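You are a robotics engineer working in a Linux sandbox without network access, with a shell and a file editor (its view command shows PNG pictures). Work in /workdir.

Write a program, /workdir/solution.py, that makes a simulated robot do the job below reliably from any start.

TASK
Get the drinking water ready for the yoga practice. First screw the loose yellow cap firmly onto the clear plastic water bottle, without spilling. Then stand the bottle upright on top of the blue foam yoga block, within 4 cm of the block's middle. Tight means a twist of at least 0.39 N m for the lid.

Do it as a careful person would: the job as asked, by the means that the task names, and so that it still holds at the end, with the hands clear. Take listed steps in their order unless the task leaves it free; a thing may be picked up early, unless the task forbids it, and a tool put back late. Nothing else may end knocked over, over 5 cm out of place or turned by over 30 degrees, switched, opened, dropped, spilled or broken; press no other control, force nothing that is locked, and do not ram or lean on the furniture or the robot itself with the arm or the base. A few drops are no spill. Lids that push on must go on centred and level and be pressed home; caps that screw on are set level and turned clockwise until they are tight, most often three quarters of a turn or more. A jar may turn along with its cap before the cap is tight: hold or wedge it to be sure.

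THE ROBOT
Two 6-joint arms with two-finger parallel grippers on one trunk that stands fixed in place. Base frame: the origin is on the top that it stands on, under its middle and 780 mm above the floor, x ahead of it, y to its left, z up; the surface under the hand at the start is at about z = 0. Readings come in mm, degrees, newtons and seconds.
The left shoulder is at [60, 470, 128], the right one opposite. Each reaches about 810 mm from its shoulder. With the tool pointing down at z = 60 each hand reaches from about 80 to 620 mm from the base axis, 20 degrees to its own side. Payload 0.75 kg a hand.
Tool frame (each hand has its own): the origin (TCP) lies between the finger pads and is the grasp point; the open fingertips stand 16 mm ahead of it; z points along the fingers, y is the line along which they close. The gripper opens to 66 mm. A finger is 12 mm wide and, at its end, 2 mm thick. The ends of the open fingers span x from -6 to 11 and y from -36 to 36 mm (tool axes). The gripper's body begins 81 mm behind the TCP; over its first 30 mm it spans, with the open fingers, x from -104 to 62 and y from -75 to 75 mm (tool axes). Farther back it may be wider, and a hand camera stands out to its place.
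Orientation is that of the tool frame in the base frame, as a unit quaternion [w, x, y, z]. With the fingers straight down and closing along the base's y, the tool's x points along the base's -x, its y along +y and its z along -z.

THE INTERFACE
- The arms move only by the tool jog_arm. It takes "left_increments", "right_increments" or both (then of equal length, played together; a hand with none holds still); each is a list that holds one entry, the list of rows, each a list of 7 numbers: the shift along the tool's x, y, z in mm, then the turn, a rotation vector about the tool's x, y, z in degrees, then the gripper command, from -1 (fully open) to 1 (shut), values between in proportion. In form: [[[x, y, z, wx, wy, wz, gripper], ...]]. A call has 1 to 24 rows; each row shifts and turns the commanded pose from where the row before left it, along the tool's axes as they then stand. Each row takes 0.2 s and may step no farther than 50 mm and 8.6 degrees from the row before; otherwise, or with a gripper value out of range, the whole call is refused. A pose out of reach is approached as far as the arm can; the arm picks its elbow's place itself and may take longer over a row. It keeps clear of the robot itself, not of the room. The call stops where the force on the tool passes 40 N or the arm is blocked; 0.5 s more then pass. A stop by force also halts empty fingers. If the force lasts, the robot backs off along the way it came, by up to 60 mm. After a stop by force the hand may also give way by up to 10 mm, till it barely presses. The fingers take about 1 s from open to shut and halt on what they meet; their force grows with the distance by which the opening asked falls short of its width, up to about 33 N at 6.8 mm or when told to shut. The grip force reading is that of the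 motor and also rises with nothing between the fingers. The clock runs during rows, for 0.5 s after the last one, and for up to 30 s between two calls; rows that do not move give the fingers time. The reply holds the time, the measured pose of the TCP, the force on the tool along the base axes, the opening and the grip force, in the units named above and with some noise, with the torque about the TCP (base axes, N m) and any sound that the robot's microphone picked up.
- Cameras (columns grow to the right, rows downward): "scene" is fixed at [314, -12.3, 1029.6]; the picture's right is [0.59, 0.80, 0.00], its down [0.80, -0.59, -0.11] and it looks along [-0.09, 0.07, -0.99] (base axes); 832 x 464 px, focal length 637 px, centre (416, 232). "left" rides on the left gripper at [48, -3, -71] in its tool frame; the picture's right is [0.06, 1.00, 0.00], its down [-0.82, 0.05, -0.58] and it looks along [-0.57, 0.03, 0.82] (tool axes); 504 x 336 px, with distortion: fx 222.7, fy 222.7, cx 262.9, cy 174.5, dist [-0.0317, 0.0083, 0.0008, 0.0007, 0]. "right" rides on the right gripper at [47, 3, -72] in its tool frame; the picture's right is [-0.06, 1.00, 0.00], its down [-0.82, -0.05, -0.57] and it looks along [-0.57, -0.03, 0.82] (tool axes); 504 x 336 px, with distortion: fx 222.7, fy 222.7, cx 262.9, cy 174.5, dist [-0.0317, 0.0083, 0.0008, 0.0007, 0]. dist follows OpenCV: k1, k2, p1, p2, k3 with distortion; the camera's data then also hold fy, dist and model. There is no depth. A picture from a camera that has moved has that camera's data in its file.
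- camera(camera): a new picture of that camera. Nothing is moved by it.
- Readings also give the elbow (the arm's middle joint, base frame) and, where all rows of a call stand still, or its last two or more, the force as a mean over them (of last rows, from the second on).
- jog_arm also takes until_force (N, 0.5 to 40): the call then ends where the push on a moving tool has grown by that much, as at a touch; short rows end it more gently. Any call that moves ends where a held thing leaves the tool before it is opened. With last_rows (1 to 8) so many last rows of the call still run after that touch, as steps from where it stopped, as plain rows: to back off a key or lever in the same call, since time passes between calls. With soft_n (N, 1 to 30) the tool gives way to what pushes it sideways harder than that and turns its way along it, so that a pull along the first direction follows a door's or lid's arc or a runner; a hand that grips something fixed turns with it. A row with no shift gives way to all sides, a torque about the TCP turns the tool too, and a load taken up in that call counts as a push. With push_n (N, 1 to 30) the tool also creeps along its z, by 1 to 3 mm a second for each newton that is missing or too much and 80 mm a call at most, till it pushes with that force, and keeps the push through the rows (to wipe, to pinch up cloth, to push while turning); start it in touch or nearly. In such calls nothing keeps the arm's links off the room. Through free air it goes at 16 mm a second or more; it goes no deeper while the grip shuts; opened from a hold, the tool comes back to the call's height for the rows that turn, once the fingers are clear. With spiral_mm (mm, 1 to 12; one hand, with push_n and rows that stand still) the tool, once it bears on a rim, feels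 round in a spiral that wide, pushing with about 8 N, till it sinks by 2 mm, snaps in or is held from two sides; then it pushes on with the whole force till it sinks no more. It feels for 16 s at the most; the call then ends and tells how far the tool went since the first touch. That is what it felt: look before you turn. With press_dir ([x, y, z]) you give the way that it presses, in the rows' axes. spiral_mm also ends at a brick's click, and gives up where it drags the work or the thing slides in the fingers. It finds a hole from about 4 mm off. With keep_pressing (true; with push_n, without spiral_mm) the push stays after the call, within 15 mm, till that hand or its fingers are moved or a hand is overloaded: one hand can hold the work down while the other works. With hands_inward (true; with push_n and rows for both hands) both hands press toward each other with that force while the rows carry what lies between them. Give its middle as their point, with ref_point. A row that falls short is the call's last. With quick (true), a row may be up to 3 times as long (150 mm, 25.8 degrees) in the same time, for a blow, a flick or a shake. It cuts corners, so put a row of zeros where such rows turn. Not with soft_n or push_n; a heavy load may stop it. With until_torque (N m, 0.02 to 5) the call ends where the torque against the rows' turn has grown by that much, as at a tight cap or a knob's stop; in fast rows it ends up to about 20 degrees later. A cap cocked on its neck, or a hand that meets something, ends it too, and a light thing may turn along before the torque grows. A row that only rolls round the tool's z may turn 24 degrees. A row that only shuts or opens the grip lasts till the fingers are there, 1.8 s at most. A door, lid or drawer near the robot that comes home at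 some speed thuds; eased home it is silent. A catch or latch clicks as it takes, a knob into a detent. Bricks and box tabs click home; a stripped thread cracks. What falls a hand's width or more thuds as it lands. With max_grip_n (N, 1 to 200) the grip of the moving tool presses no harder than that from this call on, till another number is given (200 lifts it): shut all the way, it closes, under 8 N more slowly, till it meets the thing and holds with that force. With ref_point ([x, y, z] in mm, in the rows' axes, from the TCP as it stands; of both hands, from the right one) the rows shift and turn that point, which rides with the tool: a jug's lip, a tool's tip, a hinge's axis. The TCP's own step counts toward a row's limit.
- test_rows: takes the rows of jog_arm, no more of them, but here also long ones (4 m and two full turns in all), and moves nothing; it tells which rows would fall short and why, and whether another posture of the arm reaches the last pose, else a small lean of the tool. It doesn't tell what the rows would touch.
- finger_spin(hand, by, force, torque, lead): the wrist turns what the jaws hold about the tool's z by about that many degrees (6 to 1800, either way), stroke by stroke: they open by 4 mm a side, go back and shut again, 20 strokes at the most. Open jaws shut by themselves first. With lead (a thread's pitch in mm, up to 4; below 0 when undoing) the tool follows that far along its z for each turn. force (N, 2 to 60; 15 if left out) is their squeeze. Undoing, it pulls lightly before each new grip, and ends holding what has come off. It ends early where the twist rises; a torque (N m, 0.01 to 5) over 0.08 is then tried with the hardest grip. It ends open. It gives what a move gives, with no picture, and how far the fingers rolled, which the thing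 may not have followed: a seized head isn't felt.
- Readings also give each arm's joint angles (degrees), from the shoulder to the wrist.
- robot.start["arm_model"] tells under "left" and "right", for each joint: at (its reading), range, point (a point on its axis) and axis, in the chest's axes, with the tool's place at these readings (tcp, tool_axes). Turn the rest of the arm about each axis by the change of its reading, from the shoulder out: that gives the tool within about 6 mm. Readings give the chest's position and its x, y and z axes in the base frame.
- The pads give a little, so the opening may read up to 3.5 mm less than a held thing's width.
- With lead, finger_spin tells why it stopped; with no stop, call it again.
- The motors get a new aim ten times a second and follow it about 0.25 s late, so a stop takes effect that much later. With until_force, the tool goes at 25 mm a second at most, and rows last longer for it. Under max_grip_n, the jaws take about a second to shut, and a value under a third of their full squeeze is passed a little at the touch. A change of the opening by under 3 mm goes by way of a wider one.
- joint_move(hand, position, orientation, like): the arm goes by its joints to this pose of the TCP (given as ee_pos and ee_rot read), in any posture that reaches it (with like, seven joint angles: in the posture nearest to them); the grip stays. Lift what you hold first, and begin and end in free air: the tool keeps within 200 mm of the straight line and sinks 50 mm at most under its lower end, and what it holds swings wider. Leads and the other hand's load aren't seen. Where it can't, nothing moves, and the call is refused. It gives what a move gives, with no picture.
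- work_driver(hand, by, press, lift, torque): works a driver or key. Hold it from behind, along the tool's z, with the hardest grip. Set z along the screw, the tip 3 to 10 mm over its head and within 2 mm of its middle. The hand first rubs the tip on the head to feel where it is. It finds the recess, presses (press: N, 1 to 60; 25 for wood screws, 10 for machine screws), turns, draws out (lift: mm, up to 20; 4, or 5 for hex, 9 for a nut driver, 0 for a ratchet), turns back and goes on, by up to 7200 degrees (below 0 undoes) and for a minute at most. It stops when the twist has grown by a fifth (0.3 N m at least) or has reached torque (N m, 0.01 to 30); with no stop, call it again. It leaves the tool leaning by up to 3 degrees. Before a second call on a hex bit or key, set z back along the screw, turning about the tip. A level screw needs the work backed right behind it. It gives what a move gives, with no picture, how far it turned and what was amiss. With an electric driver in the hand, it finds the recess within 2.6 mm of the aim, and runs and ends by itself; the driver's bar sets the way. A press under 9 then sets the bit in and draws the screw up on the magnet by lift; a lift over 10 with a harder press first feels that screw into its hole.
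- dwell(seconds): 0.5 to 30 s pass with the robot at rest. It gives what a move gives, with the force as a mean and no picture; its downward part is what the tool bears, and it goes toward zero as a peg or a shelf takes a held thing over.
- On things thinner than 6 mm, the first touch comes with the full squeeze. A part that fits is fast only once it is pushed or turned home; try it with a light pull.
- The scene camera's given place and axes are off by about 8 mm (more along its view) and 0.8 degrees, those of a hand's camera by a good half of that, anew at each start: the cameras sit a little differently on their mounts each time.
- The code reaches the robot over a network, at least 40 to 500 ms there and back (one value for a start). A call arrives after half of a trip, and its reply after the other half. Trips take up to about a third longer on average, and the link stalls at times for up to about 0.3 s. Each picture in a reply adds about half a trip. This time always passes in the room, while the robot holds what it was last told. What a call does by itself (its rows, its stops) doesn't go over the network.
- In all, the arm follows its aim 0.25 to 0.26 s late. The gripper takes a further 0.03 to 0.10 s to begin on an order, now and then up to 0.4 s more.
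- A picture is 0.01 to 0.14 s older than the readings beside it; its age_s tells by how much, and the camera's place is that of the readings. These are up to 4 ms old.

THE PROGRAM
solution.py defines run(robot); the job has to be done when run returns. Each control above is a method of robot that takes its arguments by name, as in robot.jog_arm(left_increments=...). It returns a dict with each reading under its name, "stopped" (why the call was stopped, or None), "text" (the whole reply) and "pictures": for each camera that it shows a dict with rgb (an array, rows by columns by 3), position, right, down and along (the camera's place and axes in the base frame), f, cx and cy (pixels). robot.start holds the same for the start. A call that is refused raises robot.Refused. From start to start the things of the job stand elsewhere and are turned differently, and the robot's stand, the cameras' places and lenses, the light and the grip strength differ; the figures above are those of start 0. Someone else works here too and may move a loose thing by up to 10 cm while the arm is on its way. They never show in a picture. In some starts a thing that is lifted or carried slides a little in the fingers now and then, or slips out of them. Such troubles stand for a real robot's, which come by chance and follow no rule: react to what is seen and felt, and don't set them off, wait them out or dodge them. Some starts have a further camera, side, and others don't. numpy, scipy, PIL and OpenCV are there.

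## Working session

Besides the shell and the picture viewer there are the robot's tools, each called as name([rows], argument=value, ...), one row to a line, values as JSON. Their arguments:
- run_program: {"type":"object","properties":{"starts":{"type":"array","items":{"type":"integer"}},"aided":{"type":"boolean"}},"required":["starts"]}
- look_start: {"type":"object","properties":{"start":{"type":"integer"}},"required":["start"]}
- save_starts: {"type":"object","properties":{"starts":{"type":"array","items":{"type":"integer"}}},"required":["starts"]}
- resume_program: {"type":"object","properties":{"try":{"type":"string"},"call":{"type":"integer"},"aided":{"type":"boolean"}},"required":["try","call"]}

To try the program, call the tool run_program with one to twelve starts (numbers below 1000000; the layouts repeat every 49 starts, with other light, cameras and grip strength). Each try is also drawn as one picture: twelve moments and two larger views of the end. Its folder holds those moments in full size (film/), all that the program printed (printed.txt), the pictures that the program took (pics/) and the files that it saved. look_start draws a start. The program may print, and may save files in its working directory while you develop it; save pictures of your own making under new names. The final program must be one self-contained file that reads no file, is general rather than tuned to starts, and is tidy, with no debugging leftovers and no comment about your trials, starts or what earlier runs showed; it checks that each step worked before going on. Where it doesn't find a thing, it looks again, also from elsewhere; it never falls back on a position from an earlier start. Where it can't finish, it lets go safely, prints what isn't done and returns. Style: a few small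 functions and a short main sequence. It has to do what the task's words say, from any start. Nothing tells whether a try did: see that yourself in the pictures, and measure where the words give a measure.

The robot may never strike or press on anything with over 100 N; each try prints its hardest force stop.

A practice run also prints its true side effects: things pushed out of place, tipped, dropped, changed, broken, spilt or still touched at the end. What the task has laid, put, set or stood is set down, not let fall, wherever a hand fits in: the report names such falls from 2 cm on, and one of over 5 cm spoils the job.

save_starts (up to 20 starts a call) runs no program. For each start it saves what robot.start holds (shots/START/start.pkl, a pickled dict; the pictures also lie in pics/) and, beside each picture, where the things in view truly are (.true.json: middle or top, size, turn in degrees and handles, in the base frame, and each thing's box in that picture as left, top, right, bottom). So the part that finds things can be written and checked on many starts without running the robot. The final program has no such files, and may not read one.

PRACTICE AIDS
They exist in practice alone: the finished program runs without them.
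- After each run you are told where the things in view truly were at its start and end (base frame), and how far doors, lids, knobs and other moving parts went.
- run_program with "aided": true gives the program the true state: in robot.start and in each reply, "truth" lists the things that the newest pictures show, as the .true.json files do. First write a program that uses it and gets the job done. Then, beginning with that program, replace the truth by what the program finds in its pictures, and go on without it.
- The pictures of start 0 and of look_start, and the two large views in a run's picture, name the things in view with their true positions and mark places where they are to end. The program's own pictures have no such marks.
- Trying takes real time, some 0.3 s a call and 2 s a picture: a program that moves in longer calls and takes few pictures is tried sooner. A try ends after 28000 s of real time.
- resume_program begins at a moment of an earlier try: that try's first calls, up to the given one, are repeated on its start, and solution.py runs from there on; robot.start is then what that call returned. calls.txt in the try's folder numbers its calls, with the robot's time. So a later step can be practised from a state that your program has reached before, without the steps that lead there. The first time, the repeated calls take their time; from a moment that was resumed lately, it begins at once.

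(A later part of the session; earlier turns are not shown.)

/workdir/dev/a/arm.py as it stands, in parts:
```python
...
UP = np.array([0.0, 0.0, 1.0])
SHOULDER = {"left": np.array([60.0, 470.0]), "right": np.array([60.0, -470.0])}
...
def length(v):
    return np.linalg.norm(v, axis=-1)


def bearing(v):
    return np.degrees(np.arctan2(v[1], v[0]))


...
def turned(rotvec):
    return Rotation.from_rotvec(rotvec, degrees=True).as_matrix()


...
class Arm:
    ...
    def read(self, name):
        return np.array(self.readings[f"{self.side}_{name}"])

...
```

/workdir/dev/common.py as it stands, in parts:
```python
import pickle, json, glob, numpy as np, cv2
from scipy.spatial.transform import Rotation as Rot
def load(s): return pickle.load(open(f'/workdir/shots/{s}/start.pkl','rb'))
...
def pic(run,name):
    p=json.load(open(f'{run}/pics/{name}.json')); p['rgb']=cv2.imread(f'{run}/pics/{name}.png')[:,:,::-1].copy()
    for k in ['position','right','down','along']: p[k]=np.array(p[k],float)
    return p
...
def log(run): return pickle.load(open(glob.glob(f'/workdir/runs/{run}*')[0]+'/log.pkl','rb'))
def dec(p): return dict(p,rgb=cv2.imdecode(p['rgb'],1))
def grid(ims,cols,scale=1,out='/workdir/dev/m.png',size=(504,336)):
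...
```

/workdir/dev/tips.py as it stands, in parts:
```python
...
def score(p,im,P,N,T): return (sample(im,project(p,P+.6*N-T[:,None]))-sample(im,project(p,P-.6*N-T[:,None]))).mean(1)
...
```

View /workdir/dev/m.png

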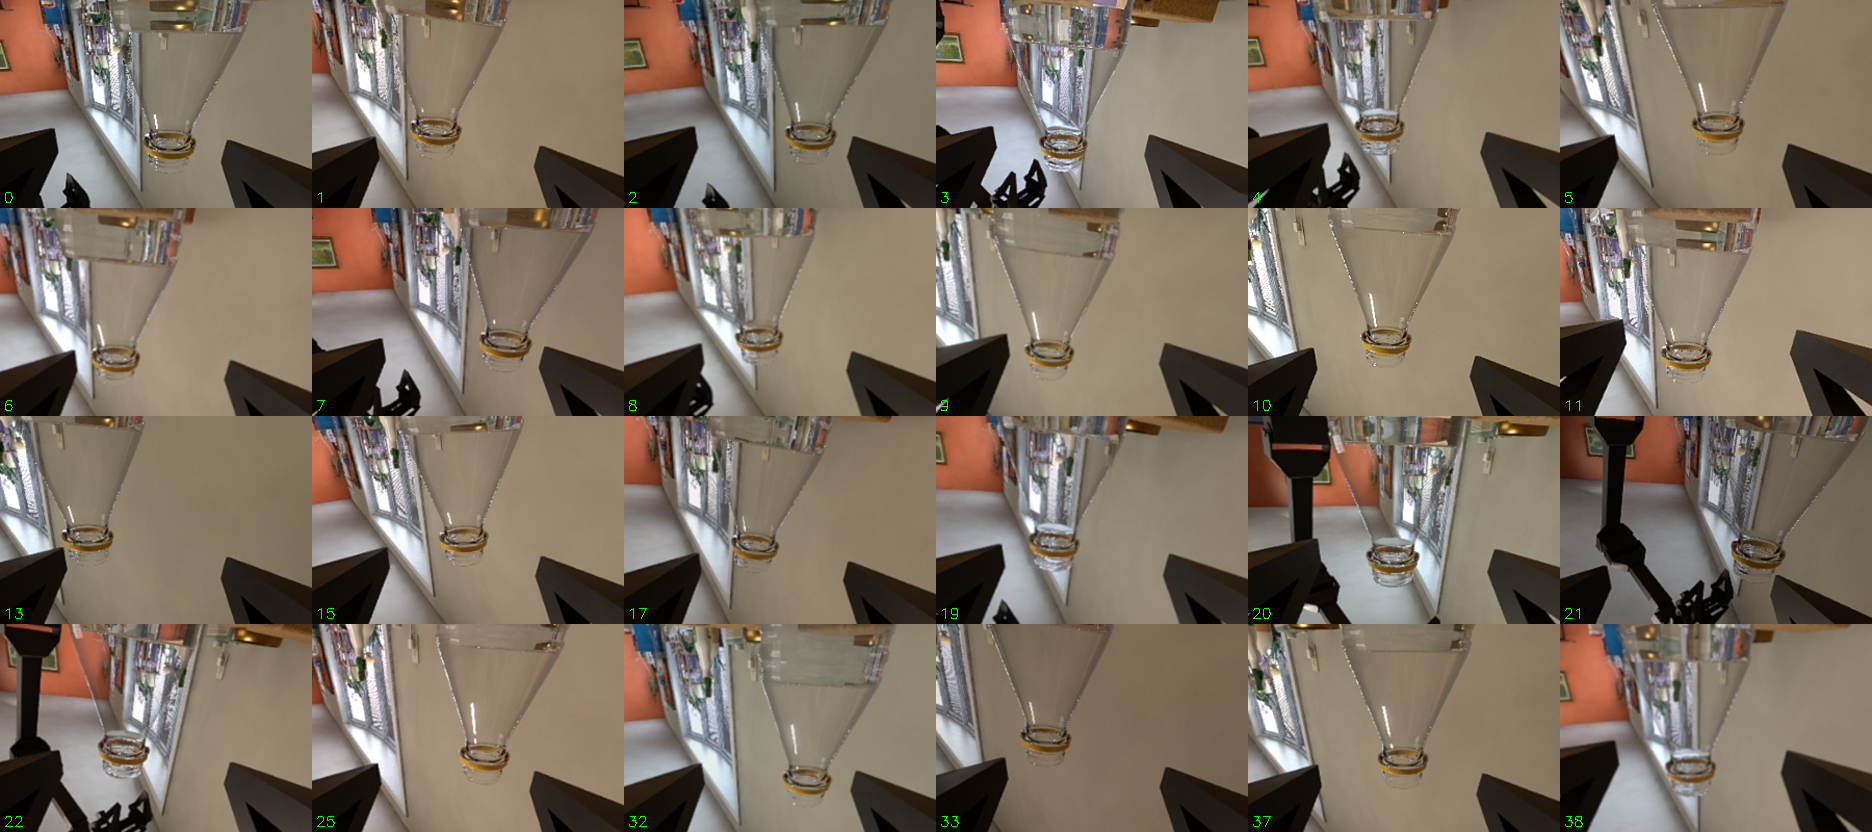

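```bash
cd /workdir/dev/a; cat > vis.py <<'EOF'


def project(pic, points):
    """Pixel places of points in the base frame."""
    c = (points - pic["position"]) @ np.transpose([pic["right"], pic["down"], pic["along"]])
    xy = c[..., :2] / np.maximum(c[..., 2:], 1)
    r2 = np.minimum((xy ** 2).sum(-1, keepdims=True), 4)
    k1, k2 = pic.get("dist", [0, 0])[:2]
    return xy * (1 + k1 * r2 + k2 * r2 ** 2) * [pic["f"], pic.get("fy", pic["f"])] + [pic["cx"], pic["cy"]]


def sample(pic, image, points):
    """Values of an image at points in the base frame; 0 outside it."""
    u, v = np.moveaxis(project(pic, points), -1, 0)
    return map_coordinates(image, [v, u], order=1)


def lattice(centre, spread, step):
    """Points of a regular grid round a centre."""
    ticks = [np.arange(-(s // d), s // d + 1) * d for s, d in zip(spread, np.broadcast_to(step, len(spread)))]
    return centre + np.stack(np.meshgrid(*ticks), -1).reshape(-1, len(spread))


def unit(v):
    return v / length(v)[..., None]


def yellowness(pic):
    red, green, blue = cv2.split(cv2.GaussianBlur(pic["rgb"].astype(np.float32), (0, 0), 0.6))
    return np.clip((np.minimum(green, 0.85 * red) - KY * blue) / (green + 25), 0, YMAX) / YMAX

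KY, YMAX = 1.4, 0.4
def round_score(pic, yellow, centres, shape):
    """How well the yellow in a picture fits the outline of an upright ring or disc at each centre."""
    radius, half_height, arc, solid = shape
    view = (pic["position"] - centres)[:, None]
    angles = np.radians(np.linspace(-arc, arc, 25))[:, None]
    near = unit(view * [1, 1, 0])
    radial = near * np.cos(angles) + np.cross(UP, near) * np.sin(angles)
    facing = np.sign((radial * view).sum(-1, keepdims=True) - radius)
    edge = centres[:, None] + radius * radial - half_height * facing * np.sign(view[..., 2:]) * UP
    outward = unit(np.cross(np.cross(UP, radial), view)) * np.sign(view[..., 2:])
    outward *= np.maximum(1.3, length(view)[..., None] / pic["f"])
    contrast = (sample(pic, yellow, edge - outward) - sample(pic, yellow, edge + outward)).mean(1)
    inner = sample(pic, yellow, centres[:, None] + 0.3 * radius * radial).mean(1)
    return contrast * (inner if solid else 1 - inner)


def find_round(pic, shape, guess, spread, height=0):
    """Best place of a ring or disc within spread (sideways) and height of a guess, and its score."""
    yellow = yellowness(pic)
    centres = lattice(guess, (spread, spread, height), 3)
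    reach = int(20 * pic["f"] / length(guess - pic["position"])) * 2 + 1
    centres = centres[sample(pic, cv2.dilate(yellow, np.ones((reach, reach))), centres) > 0.3]
    if len(centres) == 0:
        return guess, 0
    for size in (1.0, 1.0, 0.6, 0.4, 0.25, 0.15, 0):
        scores = np.concatenate([round_score(pic, yellow, part, shape) for part in np.array_split(centres, len(centres) // 4000 + 1)])
        best = centres[scores.argmax()]
        ray = unit(best - pic["position"])
        axes = [pic["right"], pic["down"], 6 * ray] if height else np.eye(3)[:2]
        centres = best + size * lattice(0, [2] * len(axes), 1) @ axes
    return best, scores.max()


RING, CAP = (15.5, 2.2, 110, False), (15.5, 5.5, 173, True)


def mount_offset(pic, pos, rot, width):
    """Where a hand camera truly sits against its given place, in tool axes, from the open fingertips."""
    points, normals = [], []
    for s in (1, -1):
        y = s * width / 2
        for a, b, normal, n in (((-1, y, 16), (-6.4, y, -14), (-0.7, -0.7 * s, 0), 12),
                                ((8.6, y + 2.15 * s, 16), (14.6, y + 15 * s, -14), (0.7, 0, 0.7), 12),
                                ((-1, y, 16), (8.6, y, 16), (0, -s, 0), 6)):
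            points += [np.add(a, np.subtract(b, a) * part) for part in np.linspace(0.12, 0.88, n)]
            normals += [normal] * n
    dark = np.log(np.clip(pic["rgb"].max(2).astype(np.float32), 25, 120))
    best = np.zeros(3)
    for spread, step, gap in ((14, 2, 2), (3, 1, 1), (1, 0.33, 0.6), (0.4, 0.1, 0.6)):
        offsets = lattice(best, [spread] * 3, step)
        image = cv2.GaussianBlur(dark, (0, 0), max(gap, 0.8))
        outside, inside = (sample(pic, image, pos + (points + side * np.array(normals) - offsets[:, None]) @ rot.T)
                           for side in (gap, -gap))
        fingers = np.clip(outside - inside, -1, 1).reshape(len(offsets), 2, -1).mean(2)
        best = offsets[(fingers.min(1) + 0.5 * fingers.mean(1)).argmax()]
    return best
EOF
sed -i 's/^from scipy.spatial/from scipy.ndimage import map_coordinates\nfrom scipy.spatial/' arm.py
cd ..; cat > ev.py <<'EOF'
from common import *
import time,os
exec(open('/workdir/dev/a/arm.py').read()+open('/workdir/dev/a/vis.py').read())
np.set_printoptions(precision=1,suppress=True,linewidth=220)
def runs(*ids): return sorted([r for i in ids for r in glob.glob(f'/workdir/runs/{i}_*') if os.path.exists(r+'/log.pkl')],key=lambda r:int(r.split('start')[1]))
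def rot(read,h): return Rotation.from_quat(np.roll(read[h+'_ee_rot'],-1)).as_matrix()
class Run:
    def __init__(s,path):
        s.path=path; s.start=int(path.split('start')[1]); s.L=pickle.load(open(path+'/log.pkl','rb'))
        f=path+'/mount.pkl'
        if not os.path.exists(f):
            e=s.L[0]; pickle.dump({h:mount_offset(dec(e['pics'][h]),np.array(e['read'][h+'_ee_pos']),rot(e['read'],h),e['read'][h+'_width']) for h in('left','right')},open(f,'wb'))
        s.mount=pickle.load(open(f,'rb'))
    def pics(s,tag,cam=None):
        for e in s.L:
            if e['tag']==tag or tag is None:
                for c,p in e['pics'].items():
                    if cam in(None,c):
                        p=dec(p); p['cam']=c; p['e']=e
                        if c in s.mount: p['position']=p['position']+rot(e['read'],c)@s.mount[c]
                        yield p
def tr(p,name): return np.array(p['e']['truth'][name]['centre'])
EOF
cat > t2.py <<'EOF'
from ev import *
for r in map(Run,runs('014','015')):
    out=[]
    for tag in('level','back150','back70','back0'):
        p=next(r.pics(tag,'left')); B=np.r_[tr(p,'water bottle')[:2],199]; t=time.time()
        x,s=find_round(p,RING,B,120,40); h=bearing(B[:2]-SHOULDER['left'])
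        out.append(f"{(x-B)@turned([0,0,h])} {s:.2f} {time.time()-t:.1f}s")
    print(r.start,r.mount['left'],*out,sep=' | ')
EOF
python3 t2.py
```

```text
0 | [-3.2  3.8  6.1] | [20.6 24.8  9.1] 0.61 1.1s | [33.1 24.2 16.1] 0.65 1.7s | [-2.8 18.1  4.3] 0.68 2.1s | [-6.  14.5 -1.6] 0.74 1.4s
1 | [1.4 0.8 3.7] | [ 34.3 -19.7   5.5] 0.59 0.7s | [ 40.3 -19.5  11.4] 0.66 0.8s | [  3.4 -15.   -0.3] 0.66 1.7s | [ 13.4 -13.5  13.2] 0.62 1.7s
2 | [-0.5 -0.7 -2.6] | [39.9 35.   3.4] 0.49 0.9s | [15.3 28.8  4.7] 0.59 1.4s | [ 8.4 23.7  5.6] 0.66 1.8s | [25.5 23.5 14.8] 0.58 1.9s
3 | [-0.6  6.5 -4.2] | [78.5 -8.8 29.7] 0.66 1.3s | [53.9 -8.6 27.6] 0.59 0.8s | [11.2 -6.2 14.1] 0.61 1.1s | [-6.  -5.3  0.4] 0.59 1.3s
4 | [-2.1 -3.9 -2.5] | [ 43.1 -16.3  11.6] 0.64 1.2s | [ 44.  -17.2  14.7] 0.56 1.0s | [  5.1 -13.6   2.8] 0.62 1.6s | [ 18.8 -11.8  19.7] 0.52 1.7s
5 | [-1.6  2.6  7.4] | [ 24.7   9.3 -10.5] 0.51 0.8s | [16.9  8.9 -6.3] 0.66 1.0s | [17.   8.5 -0.9] 0.73 2.0s | [ -1.7   7.7 -12.2] 0.71 1.8s
6 | [ 5.3 -1.1  0.7] | [117.  -29.6  38.5] 0.46 0.5s | [ 60.1 -27.1  29.2] 0.49 0.6s | [  6.3 -21.4   7.6] 0.53 1.4s | [ 35.6 -19.2  27.6] 0.60 1.4s
7 | [-0.8 -1.7  0.3] | [17.8 36.6  3. ] 0.64 1.1s | [ 8.4 34.9  3.2] 0.66 1.2s | [-1.8 28.4  1.2] 0.69 1.5s | [32.4 28.8 13.8] 0.62 2.0s
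8 | [ 3.9 -1.9 -4.1] | [ 52.5 -13.3   3.7] 0.54 0.9s | [ 72.4 -12.   14.6] 0.57 0.9s | [26.  -8.7  6.8] 0.56 2.8s | [-0.1 -5.6 -7.2] 0.58 2.2s
9 | [-0.7 -0.1 -2.7] | [ 46.9 -24.3  27.6] 0.63 0.7s | [ 78.1 -28.8  40.6] 0.61 0.6s | [ 28.  -23.3  25.2] 0.62 1.2s | [ 31.5 -19.3  33.1] 0.59 1.0s
10 | [3.2 0.9 2.3] | [14.1 -7.8 -4.1] 0.55 0.9s | [ 8.1 -6.6 -3.2] 0.72 1.2s | [ 4.9 -5.4 -3. ] 0.79 2.3s | [-1.  -4.2 -9.3] 0.73 1.9s
11 | [-12.1   1.    1.9] | [ 22.7 -38.2  35. ] 0.52 0.6s | [ 14.8 -13.3  29.4] 0.62 0.5s | [  1.1 -13.   20.9] 0.63 1.6s | [ -7.4 -11.    8. ] 0.63 1.5s
13 | [-0.2  2.2  1.4] | [ 32.3 -58.   -9.6] 0.35 0.6s | [ 20.9 -47.7  -3.9] 0.68 1.2s | [  8.8 -38.5  -5.3] 0.69 1.8s | [ 37.  -36.2   6.9] 0.55 1.9s
15 | [ 1.5 -1.8 -3.4] | [-17.2  -2.9 -14.8] 0.42 0.7s | [32.6  0.2 -0. ] 0.61 1.0s | [20.4  0.7  3.2] 0.67 2.3s | [-2.3  2.  -8.5] 0.68 2.2s
17 | [ 5.4 -0.7 -5.2] | [ 95.9 -26.3   1.5] 0.22 0.6s | [ 44.3 -15.2   8.4] 0.60 1.3s | [ 25.7 -11.1   7.9] 0.64 2.3s | [23.4 -9.6 20.5] 0.60 2.6s
19 | [-2.6  0.4  2.9] | [107.8 -30.8  16.3] 0.34 0.9s | [ 74.3 -23.5  19.4] 0.51 1.4s | [ 27.9 -19.8   9.6] 0.62 2.3s | [ -0.3 -15.   -5.8] 0.55 2.5s
20 | [-6.5 -3.2  6.9] | [53.6 -5.7 25.3] 0.45 2.4s | [23.8 -2.1 18. ] 0.60 3.0s | [22.3 -3.2 20.3] 0.62 2.8s | [-3.9 -4.2  0.5] 0.63 1.9s
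21 | [4.9 6.7 9. ] | [37.2 69.1 -4.1] 0.63 1.6s | [32.1 47.7 -0.4] 0.69 1.8s | [20.3 42.7  4.3] 0.66 2.2s | [94.5 60.6 54.5] 0.47 1.8s
22 | [-2.8  2.4  5.1] | [110.3 -16.8  14.6] 0.48 1.8s | [ 82.9 -15.8  19.6] 0.63 1.7s | [ 31.2 -13.1  10.6] 0.66 2.3s | [-1.2 -9.  -6.9] 0.57 2.9s
25 | [4.  2.1 0.1] | [ 55.3  28.8 -10.8] 0.32 1.0s | [27.7 21.4 -2.9] 0.67 1.7s | [ 4.9 17.  -6.7] 0.77 2.8s | [ -1.1  13.5 -10.8] 0.65 2.9s
32 | [ 4.2 -3.2 -1.7] | [49.2 38.9 21.1] 0.37 0.8s | [15.5 28.9 16.2] 0.61 1.1s | [-2.5 22.2  8.9] 0.61 2.6s | [ 4.  16.3  4.1] 0.54 2.4s
33 | [ 1.8 -0.4 -0.1] | [ 16.8 -31.4 -15. ] 0.52 0.7s | [ 17.7 -30.2 -10.8] 0.67 1.2s | [ 47.2 -28.9   6.7] 0.67 1.9s | [  3.9 -18.1 -10.3] 0.61 2.0s
37 | [ 1.9 -1.5  5.1] | [63.5  7.9  7.7] 0.39 0.7s | [17.9  4.9  5.1] 0.63 1.0s | [4.1 3.6 0.9] 0.73 2.0s | [-2.4  2.4 -7.5] 0.69 1.9s
38 | [-7.   4.1  2.9] | [108.9 -14.6  44.3] 0.11 0.5s | [33.3 -5.3 25.9] 0.42 1.2s | [13.2 -5.6 18.7] 0.46 2.2s | [16.1 -5.9 30.9] 0.50 1.6s
```

```bash
cd /workdir/dev; cat > t3.py <<'EOF'
from ev import *
ims=[]
for r in [Run(x) for x in runs('014','015') if int(x.split('start')[1]) in (0,1,8,9,19,33)]:
    for tag in('back150','back70','back0'):
        p=next(r.pics(tag,'left')); B=np.r_[tr(p,'water bottle')[:2],199]
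        x,s=find_round(p,RING,B,60,40); c=project(p,x); k={'back150':30,'back70':42,'back0':66}[tag]
        M=np.array([[150/k,0,150-c[0]*150/k],[0,150/k,110-c[1]*150/k]])
        a=np.radians(np.arange(0,360,15)); o=project(p,x+15.5*np.c_[np.cos(a),np.sin(a),0*a])@M[:,:2].T+M[:,2]
        im=cv2.warpAffine(p['rgb'],M,(300,220),flags=cv2.INTER_CUBIC); y=cv2.warpAffine(yellowness(p)*255,M,(300,220),flags=cv2.INTER_CUBIC)
        y=np.repeat(np.clip(y,0,255).astype(np.uint8)[...,None],3,2)
        for q in o: cv2.circle(y,tuple(np.round(q).astype(int)),1,(255,0,0),-1)
        ims+=[(im,f'{r.start} {tag}'),(y,'')]
grid(ims,6,1,size=(300,220))
EOF
python3 t3.py
```

```text
(no output)
```

View /workdir/dev/m.png

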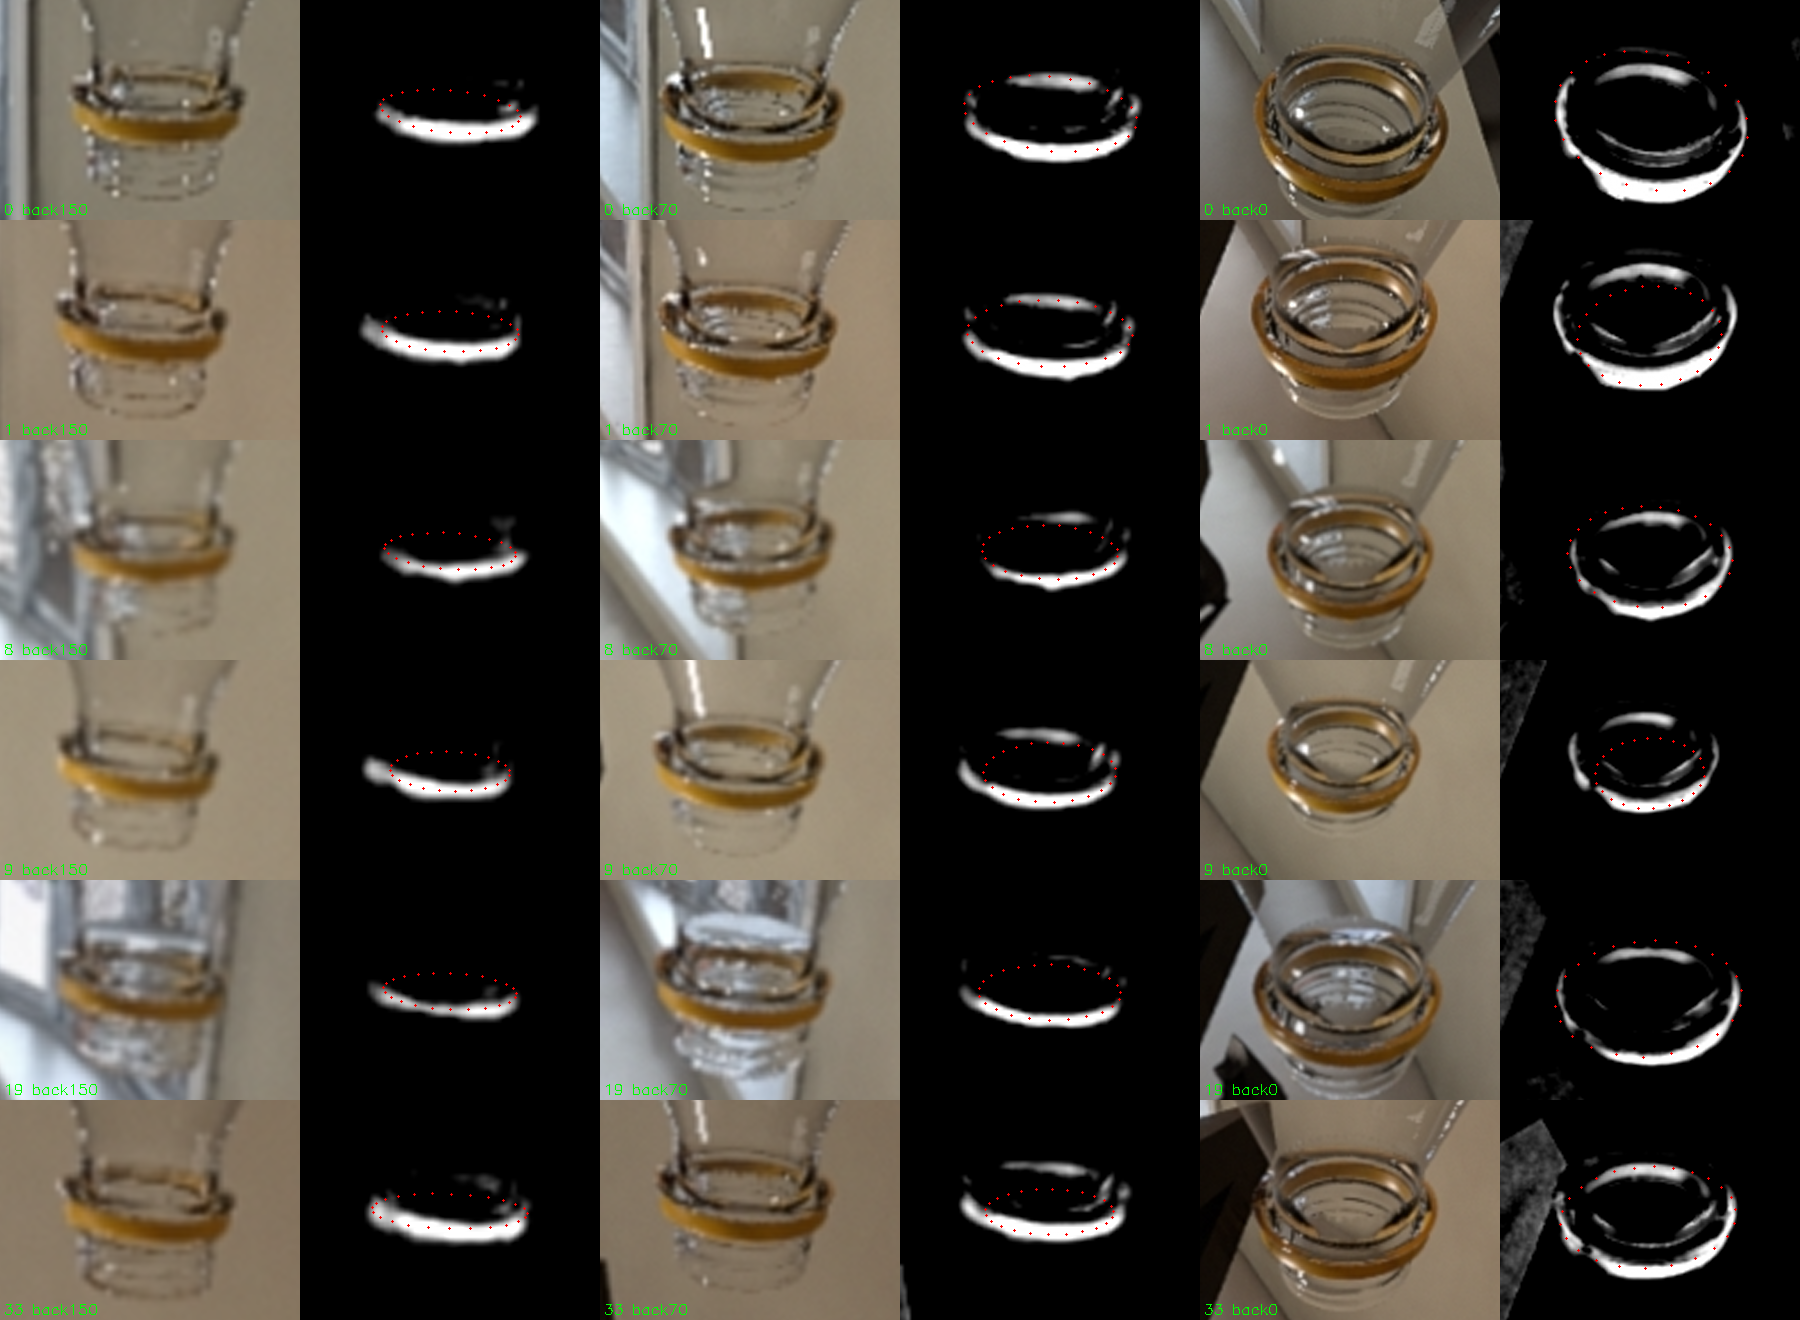

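```bash
cd /workdir/dev/a; python3 - <<'EOF'
s=open('vis.py').read()
a=s.index('def yellowness'); b=s.index('def mount_offset')
s=s[:a]+'''def yellowness(pic):
    red, green, blue = cv2.split(cv2.GaussianBlur(pic["rgb"].astype(np.float32), (0, 0), BLUR))
    return np.clip(((np.minimum(green, 0.85 * red) - blue) / (green + DARK) - Y0) / (Y1 - Y0), 0, 1)

BLUR, DARK, Y0, Y1, GAP, SIZEW = 0.6, 25, 0.15, 0.55, 1.2, 0.0
def round_score(pic, yellow, places, shape):
    """How well a picture's yellow fits the outline of a ring or disc at each place (x, y, z, sideways lean)."""
    radius, half_height, arc, solid = shape
    centre, lean = places[:, None, :3], np.radians(places[:, None, 3:])
    view = pic["position"] - centre
    near = unit(view * [1, 1, 0])
    up = UP * np.cos(lean) + np.cross(UP, near) * np.sin(lean)
    angles = np.radians(np.linspace(-arc, arc, 25))[:, None]
    radial = near * np.cos(angles) + np.cross(up, near) * np.sin(angles)
    above = np.sign(view[..., 2:])
    facing = np.clip(((radial * view).sum(-1, keepdims=True) - radius) / 10, -1, 1)
    edge = centre + radius * radial - half_height * facing * above * up
    outward = unit(np.cross(np.cross(up, radial), view)) * above * np.maximum(GAP, length(view)[..., None] / pic["f"])
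    contrast = np.clip(sample(pic, yellow, edge - outward) - sample(pic, yellow, edge + outward), -CL, CL).mean(1) / CL
    inner = sample(pic, yellow, centre + 0.3 * radius * radial[:, ::4]).mean(1)
    return contrast * (inner if solid else np.minimum(1, 2 - 2 * inner))

CL = 0.5
def find_round(pic, shape, guess, spread, height=0):
    """Best place of a ring or disc within spread (sideways) and height of a guess, and its score."""
    yellow = yellowness(pic)
    view = guess - pic["position"]
    stride = np.clip(2.5 / max(abs(unit(view)[2]), 0.01), 3, length(view) / 20)
    points = guess + lattice(0, (spread, spread, height), (stride, 2.5, 2.5)) @ turned([0, 0, bearing(view)]).T
    reach = int(20 * pic["f"] / length(view)) * 2 + 1
    points = points[sample(pic, cv2.dilate(yellow, np.ones((reach, reach))), points) > 0.6]
    if len(points) == 0:
        return guess, 0, 0
    places = np.vstack([np.c_[points, np.full(len(points), lean)] for lean in ((-6, 0, 6) if height else (0,))])
    for size in (1, 1, 1, 0.6, 0.6, 0.4, 0.25, 0.15, 0):
        parts = np.array_split(places, len(places) // 4000 + 1)
        scores = np.concatenate([round_score(pic, yellow, part, shape) for part in parts])
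        best = places[scores.argmax()]
        view = best[:3] - pic["position"]
        across = unit(np.cross(UP, view))
        axes = np.eye(4)[:2]
        if height:
            axes = np.c_[[across * 0.6, np.cross(across, unit(view)) * 0.6, view / 40, 0 * UP], [0, 0, 0, 1.5]]
        places = best + size * lattice(0, [2] * len(axes), 1) @ axes
    return best[:3], scores.max(), best[3]


RING, CAP = (15.5, 2.0, 115, False), (15.5, 5.5, 173, True)


'''+s[b:]
s=s.replace('''    u, v = np.moveaxis(project(pic, points), -1, 0)
    return map_coordinates(image, [v, u], order=1)''','''    u, v = np.moveaxis(project(pic, points), -1, 0)
    return map_coordinates(image, [v, u], order=1)''')
open('vis.py','w').write(s)
EOF
cd ..; cat > t2.py <<'EOF'
from ev import *
import ev,sys
for a in sys.argv[2:]: exec(a,ev.__dict__)
from multiprocessing import Pool
def one(path):
    r=Run(path); out=[]
    for tag in('back150','back70','back0'):
        p=next(r.pics(tag,'left')); B=np.r_[tr(p,'water bottle')[:2],199]; t=time.time()
        x,s,l=find_round(p,ev.RING,B,55,40); h=bearing(B[:2]-SHOULDER['left'])
        out.append([*((x-B)@turned([0,0,h])),l,s*10,p['e']['truth']['water bottle']['tilt']])
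    return r.start,np.array(out)
R=Pool(2).map(one,runs('014','015'))
if sys.argv[1]=='v':
    for s,o in R: print(s,*o[:,:5],o[2,5])
A=np.array([o for s,o in R]); ok=A[:,2,5]<.5
print(sys.argv[2:],'depth mean',A[:,0,0].mean().round(1),A[:,1,0].mean().round(1),A[ok,2,0].mean().round(1),'sd',A[:,0,0].std().round(1),A[:,1,0].std().round(1),A[ok,2,0].std().round(1),'sd diff',(A[ok,1,0]-A[ok,2,0]).std().round(1),'lean diff',(A[:,0,3]-A[:,1,3]).std().round(1),(A[ok,1,3]-A[ok,2,3]).std().round(1),'min score',A[:,:2,4].min().round(1))
EOF
time python3 t2.py v
```

```text
0 [26.7 23.7 15.1 -1.6  7.8] [-8.2 17.4  1.9 -3.5  8.2] [-6.5 14.6 -1.6  2.   8.7] 0.0
1 [ 32.7 -22.9   9.8   3.8   7.6] [ -5.3 -14.6  -3.9   2.1   8.1] [ -2.7 -11.3  -7.4   7.5   8.8] 0.0
2 [33.1 30.8 11.4 -3.8  7.9] [-7.9 21.7 -1.8 -5.7  8.1] [ 4.3 18.7 -2.2 -0.6  8.3] 9.0
3 [40.  -7.4 23.1 -3.   7.1] [ 5.3 -6.  11.5  0.2  7.1] [-5.8 -5.3  0.4  3.2  8.5] 0.0
4 [ 23.1 -16.1   9.3   1.    7.4] [ 20.2 -11.5  10.4  -9.1   7.3] [ -2.8 -10.5  -4.1  -0.8   8.2] 0.0
5 [12.7  9.4 -6.  -5.4  9. ] [ -4.3   8.4 -10.4  -4.3   8.3] [ -0.8   8.  -10.5  -6.3   8.5] 0.0
6 [  7.9 -24.6  10.4   1.6   7.2] [ 17.5 -24.9  15.    7.    7.1] [  6.6 -16.5  -1.1   0.8   8. ] 6.0
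7 [-1.9 33.7  1.  -4.2  7.8] [-12.7  25.9  -3.8  -2.8   7.7] [ 7.7 22.5 -4.3 -0.9  7.9] 12.0
8 [ 72.4 -10.8  15.8  -2.5   8.2] [18.7 -6.2  3.6 -7.5  7.2] [-0.6 -5.4 -7.6 -2.4  8.3] 0.0
9 [  4.1 -25.5  14.5   7.5   7.7] [ -2.6 -21.4   8.5   4.6   8. ] [  2.5 -16.5   3.4   4.9   8.2] 4.0
10 [23.8 -7.5  3.1  1.1  9. ] [-5.1 -5.4 -7.5  1.4  8.8] [-2.2 -4.  -9.9  3.5  8.7] 0.0
11 [ -3.7 -12.8  23.1   1.6   7.4] [ -8.6 -12.3  15.7   3.5   7.6] [  0.4  -9.6  21.  -19.7   6.9] 0.0
13 [  7.5 -45.1  -6.4  -0.5   8.6] [ 15.7 -42.5  -1.4   4.1   7.8] [ 27.1 -31.   -0.7 -14.8   6.7] 9.0
15 [26.6  0.7 -0.3 -4.4  8.2] [45.9 -1.7 15.3  4.1  7.6] [-3.   1.9 -9.1 -5.   9. ] 0.0
17 [  6.9 -15.3  -2.5   6.1   7.3] [ 19.9 -14.4   5.7   9.2   7.5] [11.3 -6.9  6.  -8.2  6.9] 0.0
19 [ 54.  -26.8  13.9   5.7   7.2] [  1.1 -18.5  -2.4   4.9   7.5] [ -0.9 -14.8  -6.3   5.6   7.7] 0.0
20 [41.7 -0.6 24.8 -6.3  7.3] [18.8 -3.  18.7 -5.6  7.4] [  1.8  -1.9   9.  -14.6   7.2] 0.0
21 [38.6 45.7  2.1  3.2  7.3] [11.  37.9 -0.6  5.6  7.5] [  7.3  33.1 -11.8   2.4   4.9] 12.0
22 [ 57.8 -15.5  13.2   3.6   7.8] [ 10.  -13.2   0.7   4.5   7. ] [-1.8 -8.8 -6.9  6.8  8.3] 0.0
25 [26.5 21.5 -1.8 -1.9  8.7] [ -3.   15.9 -10.5   0.8   8.4] [ -1.3  13.6 -10.9   4.6   7.7] 0.0
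32 [25.9 29.9 21.6  1.   7.6] [-7.6 21.4  6.4 -0.5  7.7] [ 1.9 15.8  2.1  0.1  7.9] 8.0
33 [ 16.4 -30.1  -9.9   2.2   9. ] [ 19.  -27.9  -4.8   4.9   7.5] [  0.9 -17.6 -13.3   2.2   8.1] 0.0
37 [ 9.2  5.5  2.8 -9.1  8.3] [-4.8  3.2 -3.1 -2.5  8. ] [-1.9  2.6 -6.4 -1.5  8.5] 0.0
38 [23.8 -4.6 23.3 -0.8  6.9] [ 1.3 -4.9 12.2 -3.8  6.5] [-5.4 -5.3  3.4  1.3  7.3] 0.0
[] depth mean 25.2 5.6 -1.3 sd 18.7 13.8 3.8 sd diff 13.8 lean diff 3.9 8.4 min score 6.5
real	0m29.650s
user	0m46.159s
sys	0m10.792s
```

```bash
cd /workdir/dev; python3 - <<'EOF'
s=open('a/vis.py').read()
s=s.replace("best = places[scores.argmax()]","index = (scores / length(places[:, :3] - pic[\"position\"]) ** SIZEW).argmax()\n        best = places[index]").replace("scores.max(), best[3]","scores[index], best[3]")
open('a/vis.py','w').write(s)
EOF
for a in "SIZEW=1" "SIZEW=.6" "SIZEW=1;RING=(15.5,2.0,100,False)" "SIZEW=1;RING=(15.5,2.0,130,False)" "SIZEW=1;GAP=.8" "SIZEW=1;CL=.3" "SIZEW=1;CL=1" "SIZEW=1;Y0=.05;Y1=.7;CL=.3" "SIZEW=1;RING=(15.5,1.2,115,False)" "SIZEW=1;RING=(15.5,2.8,115,False)"; do python3 t2.py q "$a"; done
```

```text
['SIZEW=1'] depth mean 5.2 -5.9 -3.4 sd 10.5 8.6 2.4 sd diff 10.2 lean diff 4.7 5.6 min score 5.6
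['SIZEW=.6'] depth mean 9.1 -3.4 -3.0 sd 12.1 5.2 2.2 sd diff 5.0 lean diff 3.1 2.2 min score 6.5
['SIZEW=1;RING=(15.5,2.0,100,False)'] depth mean 2.2 -6.4 -3.2 sd 6.5 9.2 2.3 sd diff 8.3 lean diff 4.4 5.7 min score 6.2
['SIZEW=1;RING=(15.5,2.0,130,False)'] depth mean 4.6 -6.5 -3.3 sd 10.8 10.0 2.4 sd diff 9.5 lean diff 4.5 5.9 min score 5.1
['SIZEW=1;GAP=.8'] depth mean 6.5 -1.9 -1.7 sd 10.4 4.4 2.5 sd diff 3.8 lean diff 2.6 2.8 min score 6.3
['SIZEW=1;CL=.3'] depth mean -3.6 -16.5 -3.7 sd 16.9 20.0 2.1 sd diff 17.6 lean diff 4.3 3.9 min score 5.1
['SIZEW=1;CL=1'] depth mean -34.5 -5.0 -3.0 sd 38.6 9.7 2.5 sd diff 11.3 lean diff 6.7 4.7 min score 2.4
['SIZEW=1;Y0=.05;Y1=.7;CL=.3'] depth mean -3.9 -8.2 -3.9 sd 8.2 3.9 2.2 sd diff 2.7 lean diff 2.4 2.3 min score 7.9
['SIZEW=1;RING=(15.5,1.2,115,False)'] depth mean 4.4 -8.9 -4.3 sd 6.7 9.7 2.1 sd diff 11.3 lean diff 4.1 5.0 min score 5.5
['SIZEW=1;RING=(15.5,2.8,115,False)'] depth mean 2.7 -2.5 -2.9 sd 6.9 4.9 2.7 sd diff 3.3 lean diff 1.3 8.0 min score 6.4
```

```bash
cd /workdir/dev; export OMP_NUM_THREADS=1 OPENBLAS_NUM_THREADS=1; B="SIZEW=1;Y0=.05;Y1=.7;CL=.3;GAP=.8;RING=(15.5,2.6,110,False)"; for a in "" "CL=.4" "CL=.5" "RING=(15.5,2.0,110,False)" "RING=(15.5,3.2,110,False)" "RING=(15.5,2.6,95,False)" "RING=(15.5,2.6,125,False)" "GAP=1.1" "GAP=.6" "SIZEW=.7" "Y0=0;Y1=1;CL=.25" "Y0=.1;Y1=.6;CL=.4" "DARK=15" "BLUR=.3" "BLUR=.9"; do python3 t2.py q "$B" "$a" | sed 's/.*False).,//'; done
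```

```text
 ''] depth mean -3.0 -4.8 -0.9 sd 6.2 9.1 2.6 sd diff 11.1 lean diff 3.4 4.2 min score 4.4
 'CL=.4'] depth mean 1.2 -4.2 -1.1 sd 9.6 8.9 2.4 sd diff 10.9 lean diff 2.8 3.2 min score 4.4
 'CL=.5'] depth mean -1.6 -3.9 -1.4 sd 18.5 8.5 3.1 sd diff 10.8 lean diff 2.8 4.1 min score 4.1
 'RING=(15.5,2.0,110,False)'] depth mean -2.9 -7.7 -2.1 sd 7.9 10.4 2.3 sd diff 3.2 lean diff 5.2 3.2 min score 5.4
 'RING=(15.5,3.2,110,False)'] depth mean -1.5 -2.5 -3.0 sd 5.0 5.3 11.4 sd diff 9.9 lean diff 2.9 6.9 min score 7.2
 'RING=(15.5,2.6,95,False)'] depth mean -2.8 -3.4 -1.6 sd 5.0 4.3 2.5 sd diff 2.8 lean diff 1.9 2.8 min score 8.3
 'RING=(15.5,2.6,125,False)'] depth mean -2.5 -3.0 -1.0 sd 5.8 5.1 2.4 sd diff 3.3 lean diff 2.5 3.6 min score 6.9
 'GAP=1.1'] depth mean -5.3 -4.9 -2.4 sd 6.3 4.9 2.4 sd diff 4.1 lean diff 2.8 3.0 min score 7.6
 'GAP=.6'] depth mean -3.0 -3.9 -0.9 sd 6.2 9.1 2.5 sd diff 11.3 lean diff 2.8 3.1 min score 4.4
 'SIZEW=.7'] depth mean 2.7 -2.5 -0.8 sd 12.7 5.0 2.5 sd diff 3.5 lean diff 2.5 3.7 min score 7.6
 'Y0=0;Y1=1;CL=.25'] depth mean 1.6 -4.5 -1.0 sd 8.1 8.5 2.3 sd diff 10.6 lean diff 3.3 4.0 min score 0.0
 'Y0=.1;Y1=.6;CL=.4'] depth mean 1.2 -3.5 -1.0 sd 10.4 9.1 2.6 sd diff 10.9 lean diff 3.3 6.5 min score 4.6
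 'DARK=15'] depth mean -4.0 -7.1 -1.0 sd 6.2 12.0 2.5 sd diff 14.4 lean diff 2.5 4.0 min score 5.9
 'BLUR=.3'] depth mean -3.3 -7.0 -1.1 sd 8.0 11.2 2.6 sd diff 13.7 lean diff 3.7 4.2 min score 4.7
 'BLUR=.9'] depth mean 1.3 -4.7 -1.2 sd 12.4 9.6 2.6 sd diff 11.6 lean diff 2.8 4.2 min score 0.0
```

```bash
cd /workdir/dev; export OMP_NUM_THREADS=1 OPENBLAS_NUM_THREADS=1; python3 t2.py v "SIZEW=1;Y0=.05;Y1=.7;CL=.3;GAP=.8;RING=(15.5,2.6,110,False)"
```

```text
0 [-11.2  20.8   1.8  -1.8   8.1] [-6.9 17.8  2.1 -2.9  8.7] [-4.2 15.1  0.9 -0.5  9.5] 0.0
1 [ -0.7 -18.2  -1.3   1.    8.4] [ -3.2 -14.8  -3.4   1.1   8.3] [ -0.8 -11.8  -5.3   5.4   9.6] 0.0
2 [-13.9  25.6  -4.5  -1.8   8.1] [-9.  21.4 -3.1 -5.8  8.8] [-13.4  12.2 -16.7  13.2   6.3] 9.0
3 [ 2.9 -7.2 10.  -0.7  7.6] [-4.9 -6.   5.   3.5  8.4] [-4.8 -5.   1.1  7.5  9.3] 0.0
4 [  1.8 -14.9   2.1  -1.5   8.3] [ -1.4 -13.   -0.2  -6.1   8.2] [ -1.1 -10.4  -3.1   0.9   9.1] 0.0
5 [ -2.8   8.3 -11.5  -5.    8.7] [ -3.6   8.2 -10.7  -3.7   8.2] [ 0.2  8.4 -9.4 -5.4  8.8] 0.0
6 [ -4.3 -23.9   5.4   3.4   7.9] [ -0.5 -20.7   3.5  -0.1   8.4] [  8.4 -16.7   0.2   0.3   9.3] 6.0
7 [-11.   31.8  -2.3  -2.6   8.1] [-10.7  26.2  -3.2  -2.8   7.9] [ 8.  22.6 -4.8 -1.6  9. ] 12.0
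8 [ -3.4 -10.7  -7.8  -2.6   7.8] [ 4.9 -7.3 -3.5 -4.4  8.1] [ 1.2 -5.3 -6.2 -2.8  9.5] 0.0
9 [ -5.9 -24.5  10.7   5.2   8.6] [ -8.  -20.9   4.8   5.    8. ] [  3.8 -16.7   4.2   5.9   9.1] 4.0
10 [-4.1 -6.5 -6.6  0.3  9.1] [-3.2 -5.4 -6.9 -0.2  8.8] [-0.  -4.1 -7.5  1.9  8.9] 0.0
11 [ -8.8 -12.5  20.9   0.    8.4] [ -9.6 -12.3  14.    5.5   8. ] [ -6.1 -11.1  10.9   3.5   9. ] 0.0
13 [ -3.4 -43.1 -10.1  -0.6   8.8] [ -0.8 -36.4  -9.7   0.6   8.6] [ -9.4 -27.1 -24.1  11.6   5.9] 9.0
15 [-3.5  1.2 -9.5 -8.   8.6] [-4.2  1.1 -8.2 -8.2  8.2] [-0.5  2.2 -7.  -4.9  9.7] 0.0
17 [ -2.2 -14.9  -5.5   4.7   8.3] [ -1.2 -11.2  -5.3   2.9   8.4] [-0.1 -8.6 -6.3  8.   9.7] 0.0
19 [ -0.4 -20.4  -2.3   5.2   7.8] [ -0.4 -18.2  -3.7   2.4   8.6] [  1.  -14.9  -4.6   7.3   9.3] 0.0
20 [-6.9 -3.5  8.1 -2.1  7.8] [ 9.1 -4.3 12.7 -1.4  8.1] [ 2.5 -2.4  8.4 -3.4  7.6] 0.0
21 [ -4.3  40.2 -11.4   1.1   8.7] [-4.2 36.2 -9.   0.1  8.7] [-11.4  30.3 -24.8  -4.7   5.3] 12.0
22 [ -5.4 -14.   -5.2   5.8   7.5] [  4.8 -12.2  -2.1   5.8   8.2] [-0.3 -8.8 -5.8  7.4  9. ] 0.0
25 [12.6 20.9 -6.8 -6.6  8.5] [-1.5 15.9 -9.8 -1.2  8.1] [ -0.3  13.7 -10.5   2.5   8.5] 0.0
32 [-10.6  25.4   7.3  -1.7   8.5] [-11.8  20.5   2.5   2.9   8.2] [ 2.9 15.9  2.7 -1.   9.6] 8.0
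33 [  8.7 -29.3 -12.5  -1.5   8.9] [-42.  -13.3 -32.4 -12.1   4.4] [  3.9 -18.1 -11.    2.5   8.3] 0.0
37 [-2.3  4.4 -1.5 -3.6  8.4] [-4.6  3.1 -3.7 -3.1  8.2] [-1.9  2.6 -7.1  7.3  8.8] 0.0
38 [ 6.9 -4.2 17.1 -0.9  8. ] [-2.1 -4.6  9.7 -1.1  7.6] [-4.8 -5.1  3.   7.2  8.7] 0.0
['SIZEW=1;Y0=.05;Y1=.7;CL=.3;GAP=.8;RING=(15.5,2.6,110,False)'] depth mean -3.0 -4.8 -0.9 sd 6.2 9.1 2.6 sd diff 11.1 lean diff 3.4 4.2 min score 4.4
```

```bash
cd /workdir/dev; export OMP_NUM_THREADS=1 OPENBLAS_NUM_THREADS=1; sed -i 's/^BLUR, DARK, Y0, Y1, GAP, SIZEW = .*/BLUR, DARK, Y0, Y1, GAP, SIZEW = 0.6, 25, 0.05, 0.7, 0.8, 0.8/; s/^CL = .*/CL = 0.3/; s/^RING, CAP = .*/RING, CAP = (15.5, 2.5, 105, False), (15.5, 5.5, 173, True)/' a/vis.py; cat > t4.py <<'EOF'
from ev import *
import ev,sys
for a in sys.argv[1:]: exec(a,ev.__dict__)
from multiprocessing import Pool
def one(path):
    r=Run(path); out={'ring':'','cap':''}
    for p in r.pics('lookout'):
        for k,name,sh,z in(('ring','water bottle',ev.RING,199),('cap','lid',ev.CAP,6.5)):
            x,s,l=find_round(p,sh,np.array([320.,-70,z]),280); d=length(x[:2]-tr(p,name)[:2])
            out[k]+=f" {p['cam'][:2]} {d:3.0f} {s:.2f}{'*' if d>60 and s>0 else ' '}"
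    return f"{r.start:2d} {out['ring']:56s} | {out['cap']}"
t=time.time(); print('\n'.join(Pool(2).map(one,runs('014','015')))); print(time.time()-t)
EOF
python3 t4.py
```

```text
 0  sc 127 0.12* le  14 0.78  ri 396 0.33*                  |  sc  16 1.00  le  26 0.38  ri   6 1.00 
 1  sc 191 0.11* le   7 0.76  ri  11 0.70                   |  sc   2 0.99  le 138 0.15* ri   7 1.00 
 2  sc   7 0.49  le  10 0.51  ri   3 0.68                   |  sc   3 1.00  le 234 0.06* ri  13 1.00 
 3  sc  21 0.80  si 184 0.09* le 193 0.51* ri 253 0.29*     |  sc  25 1.00  si   2 0.98  le  22 0.20  ri  28 1.00 
 4  sc  17 0.63  le 182 0.27* ri 251 0.36*                  |  sc  16 0.94  le 158 0.00  ri  14 1.00 
 5  sc  10 0.85  si 267 0.11* le  30 0.53  ri  22 0.68      |  sc  11 0.58  si  12 1.00  le  18 0.95  ri  24 1.00 
 6  sc 190 0.15* le  12 0.58  ri  19 0.80                   |  sc  16 1.00  le 181 0.16* ri  26 1.00 
 7  sc   7 0.52  le 148 0.37* ri  15 0.94                   |  sc   9 0.99  le  89 0.00  ri  16 1.00 
 8  sc   6 0.75  si  13 0.96  le  22 0.54  ri  11 0.75      |  sc   6 1.00  si  11 0.99  le 106 0.18* ri  21 1.00 
 9  sc  10 0.53  si 230 0.15* le  20 0.63  ri 370 0.22*     |  sc   4 1.00  si   7 1.00  le 208 0.16* ri  29 1.00 
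10  sc 191 0.24* le  10 0.64  ri  29 0.70                   |  sc  13 0.87  le  28 0.22  ri  28 1.00 
11  sc 143 0.16* le  55 0.81  ri  13 0.79                   |  sc   8 0.99  le  60 0.37  ri   6 1.00 
13  sc   7 0.79  le  53 0.49  ri  25 0.57                   |  sc   7 1.00  le 397 0.13* ri  25 0.84 
15  sc  16 0.67  le  39 0.54  ri  25 0.78                   |  sc  12 1.00  le 238 0.17* ri  27 1.00 
17  sc  90 0.14* le  76 0.40* ri   5 0.63                   |  sc  15 1.00  le 136 0.00  ri  18 1.00 
19  sc   4 0.81  si  85 0.43* le  40 0.45  ri   6 0.83      |  sc   4 1.00  si   3 0.67  le 136 0.00  ri   5 1.00 
20  sc   5 0.73  si 119 0.42* le 184 0.43* ri  25 0.74      |  sc   3 1.00  si   6 0.78  le 201 0.00  ri 282 0.17*
21  sc  15 0.75  si 143 0.13* le  44 0.76  ri 221 0.31*     |  sc  16 1.00  si  18 1.00  le 137 0.17* ri  14 1.00 
22  sc 102 0.12* le 332 0.37* ri   8 0.91                   |  sc  14 0.99  le 120 0.00  ri  18 1.00 
25  sc   7 0.69  si 339 0.20* le  39 0.54  ri  28 0.69      |  sc   5 0.36  si   2 0.99  le 216 0.06* ri  52 1.00 
32  sc  10 0.52  si 118 0.23* le 127 0.42* ri   8 0.74      |  sc   6 1.00  si   5 0.91  le 136 0.00  ri  12 1.00 
33  sc  21 0.81  si 426 0.26* le  30 0.50  ri  40 0.76      |  sc  18 1.00  si   9 0.99  le  58 0.53  ri  35 1.00 
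37  sc 207 0.27* le  18 0.67  ri   7 0.66                   |  sc   9 0.89  le 136 0.00  ri   5 1.00 
38  sc   2 0.60  si 116 0.13* le 267 0.50* ri  16 0.72      |  sc   6 0.78  si   1 0.98  le  56 0.87  ri  25 1.00 
4.286306381225586
```

```bash
cd /workdir/dev; cat > t5.py <<'EOF'
from ev import *
ims=[]
for r in map(Run,runs('014','015')):
  for p in r.pics('lookout'):
    if (r.start,p['cam'][:2]) in [(0,'sc'),(1,'sc'),(6,'sc'),(10,'sc'),(11,'sc'),(17,'sc'),(22,'sc'),(37,'sc'),(2,'sc'),(9,'sc'),(3,'le'),(3,'ri'),(3,'si'),(4,'le'),(5,'si'),(25,'si'),(32,'si'),(33,'si')]:
        B=np.r_[tr(p,'water bottle')[:2],199]; c=project(p,B); k=90*p['f']/length(B-p['position'])
        M=np.array([[150/k,0,150-c[0]*150/k],[0,150/k,110-c[1]*150/k]])
        im=cv2.warpAffine(p['rgb'],M,(300,220),flags=cv2.INTER_CUBIC); y=cv2.warpAffine(yellowness(p)*255,M,(300,220),flags=cv2.INTER_CUBIC)
        ims+=[(im,f"{r.start} {p['cam']}"),(y,'')]
grid(ims,6,1,size=(300,220))
EOF
python3 t5.py
```

```text
(no output)
```

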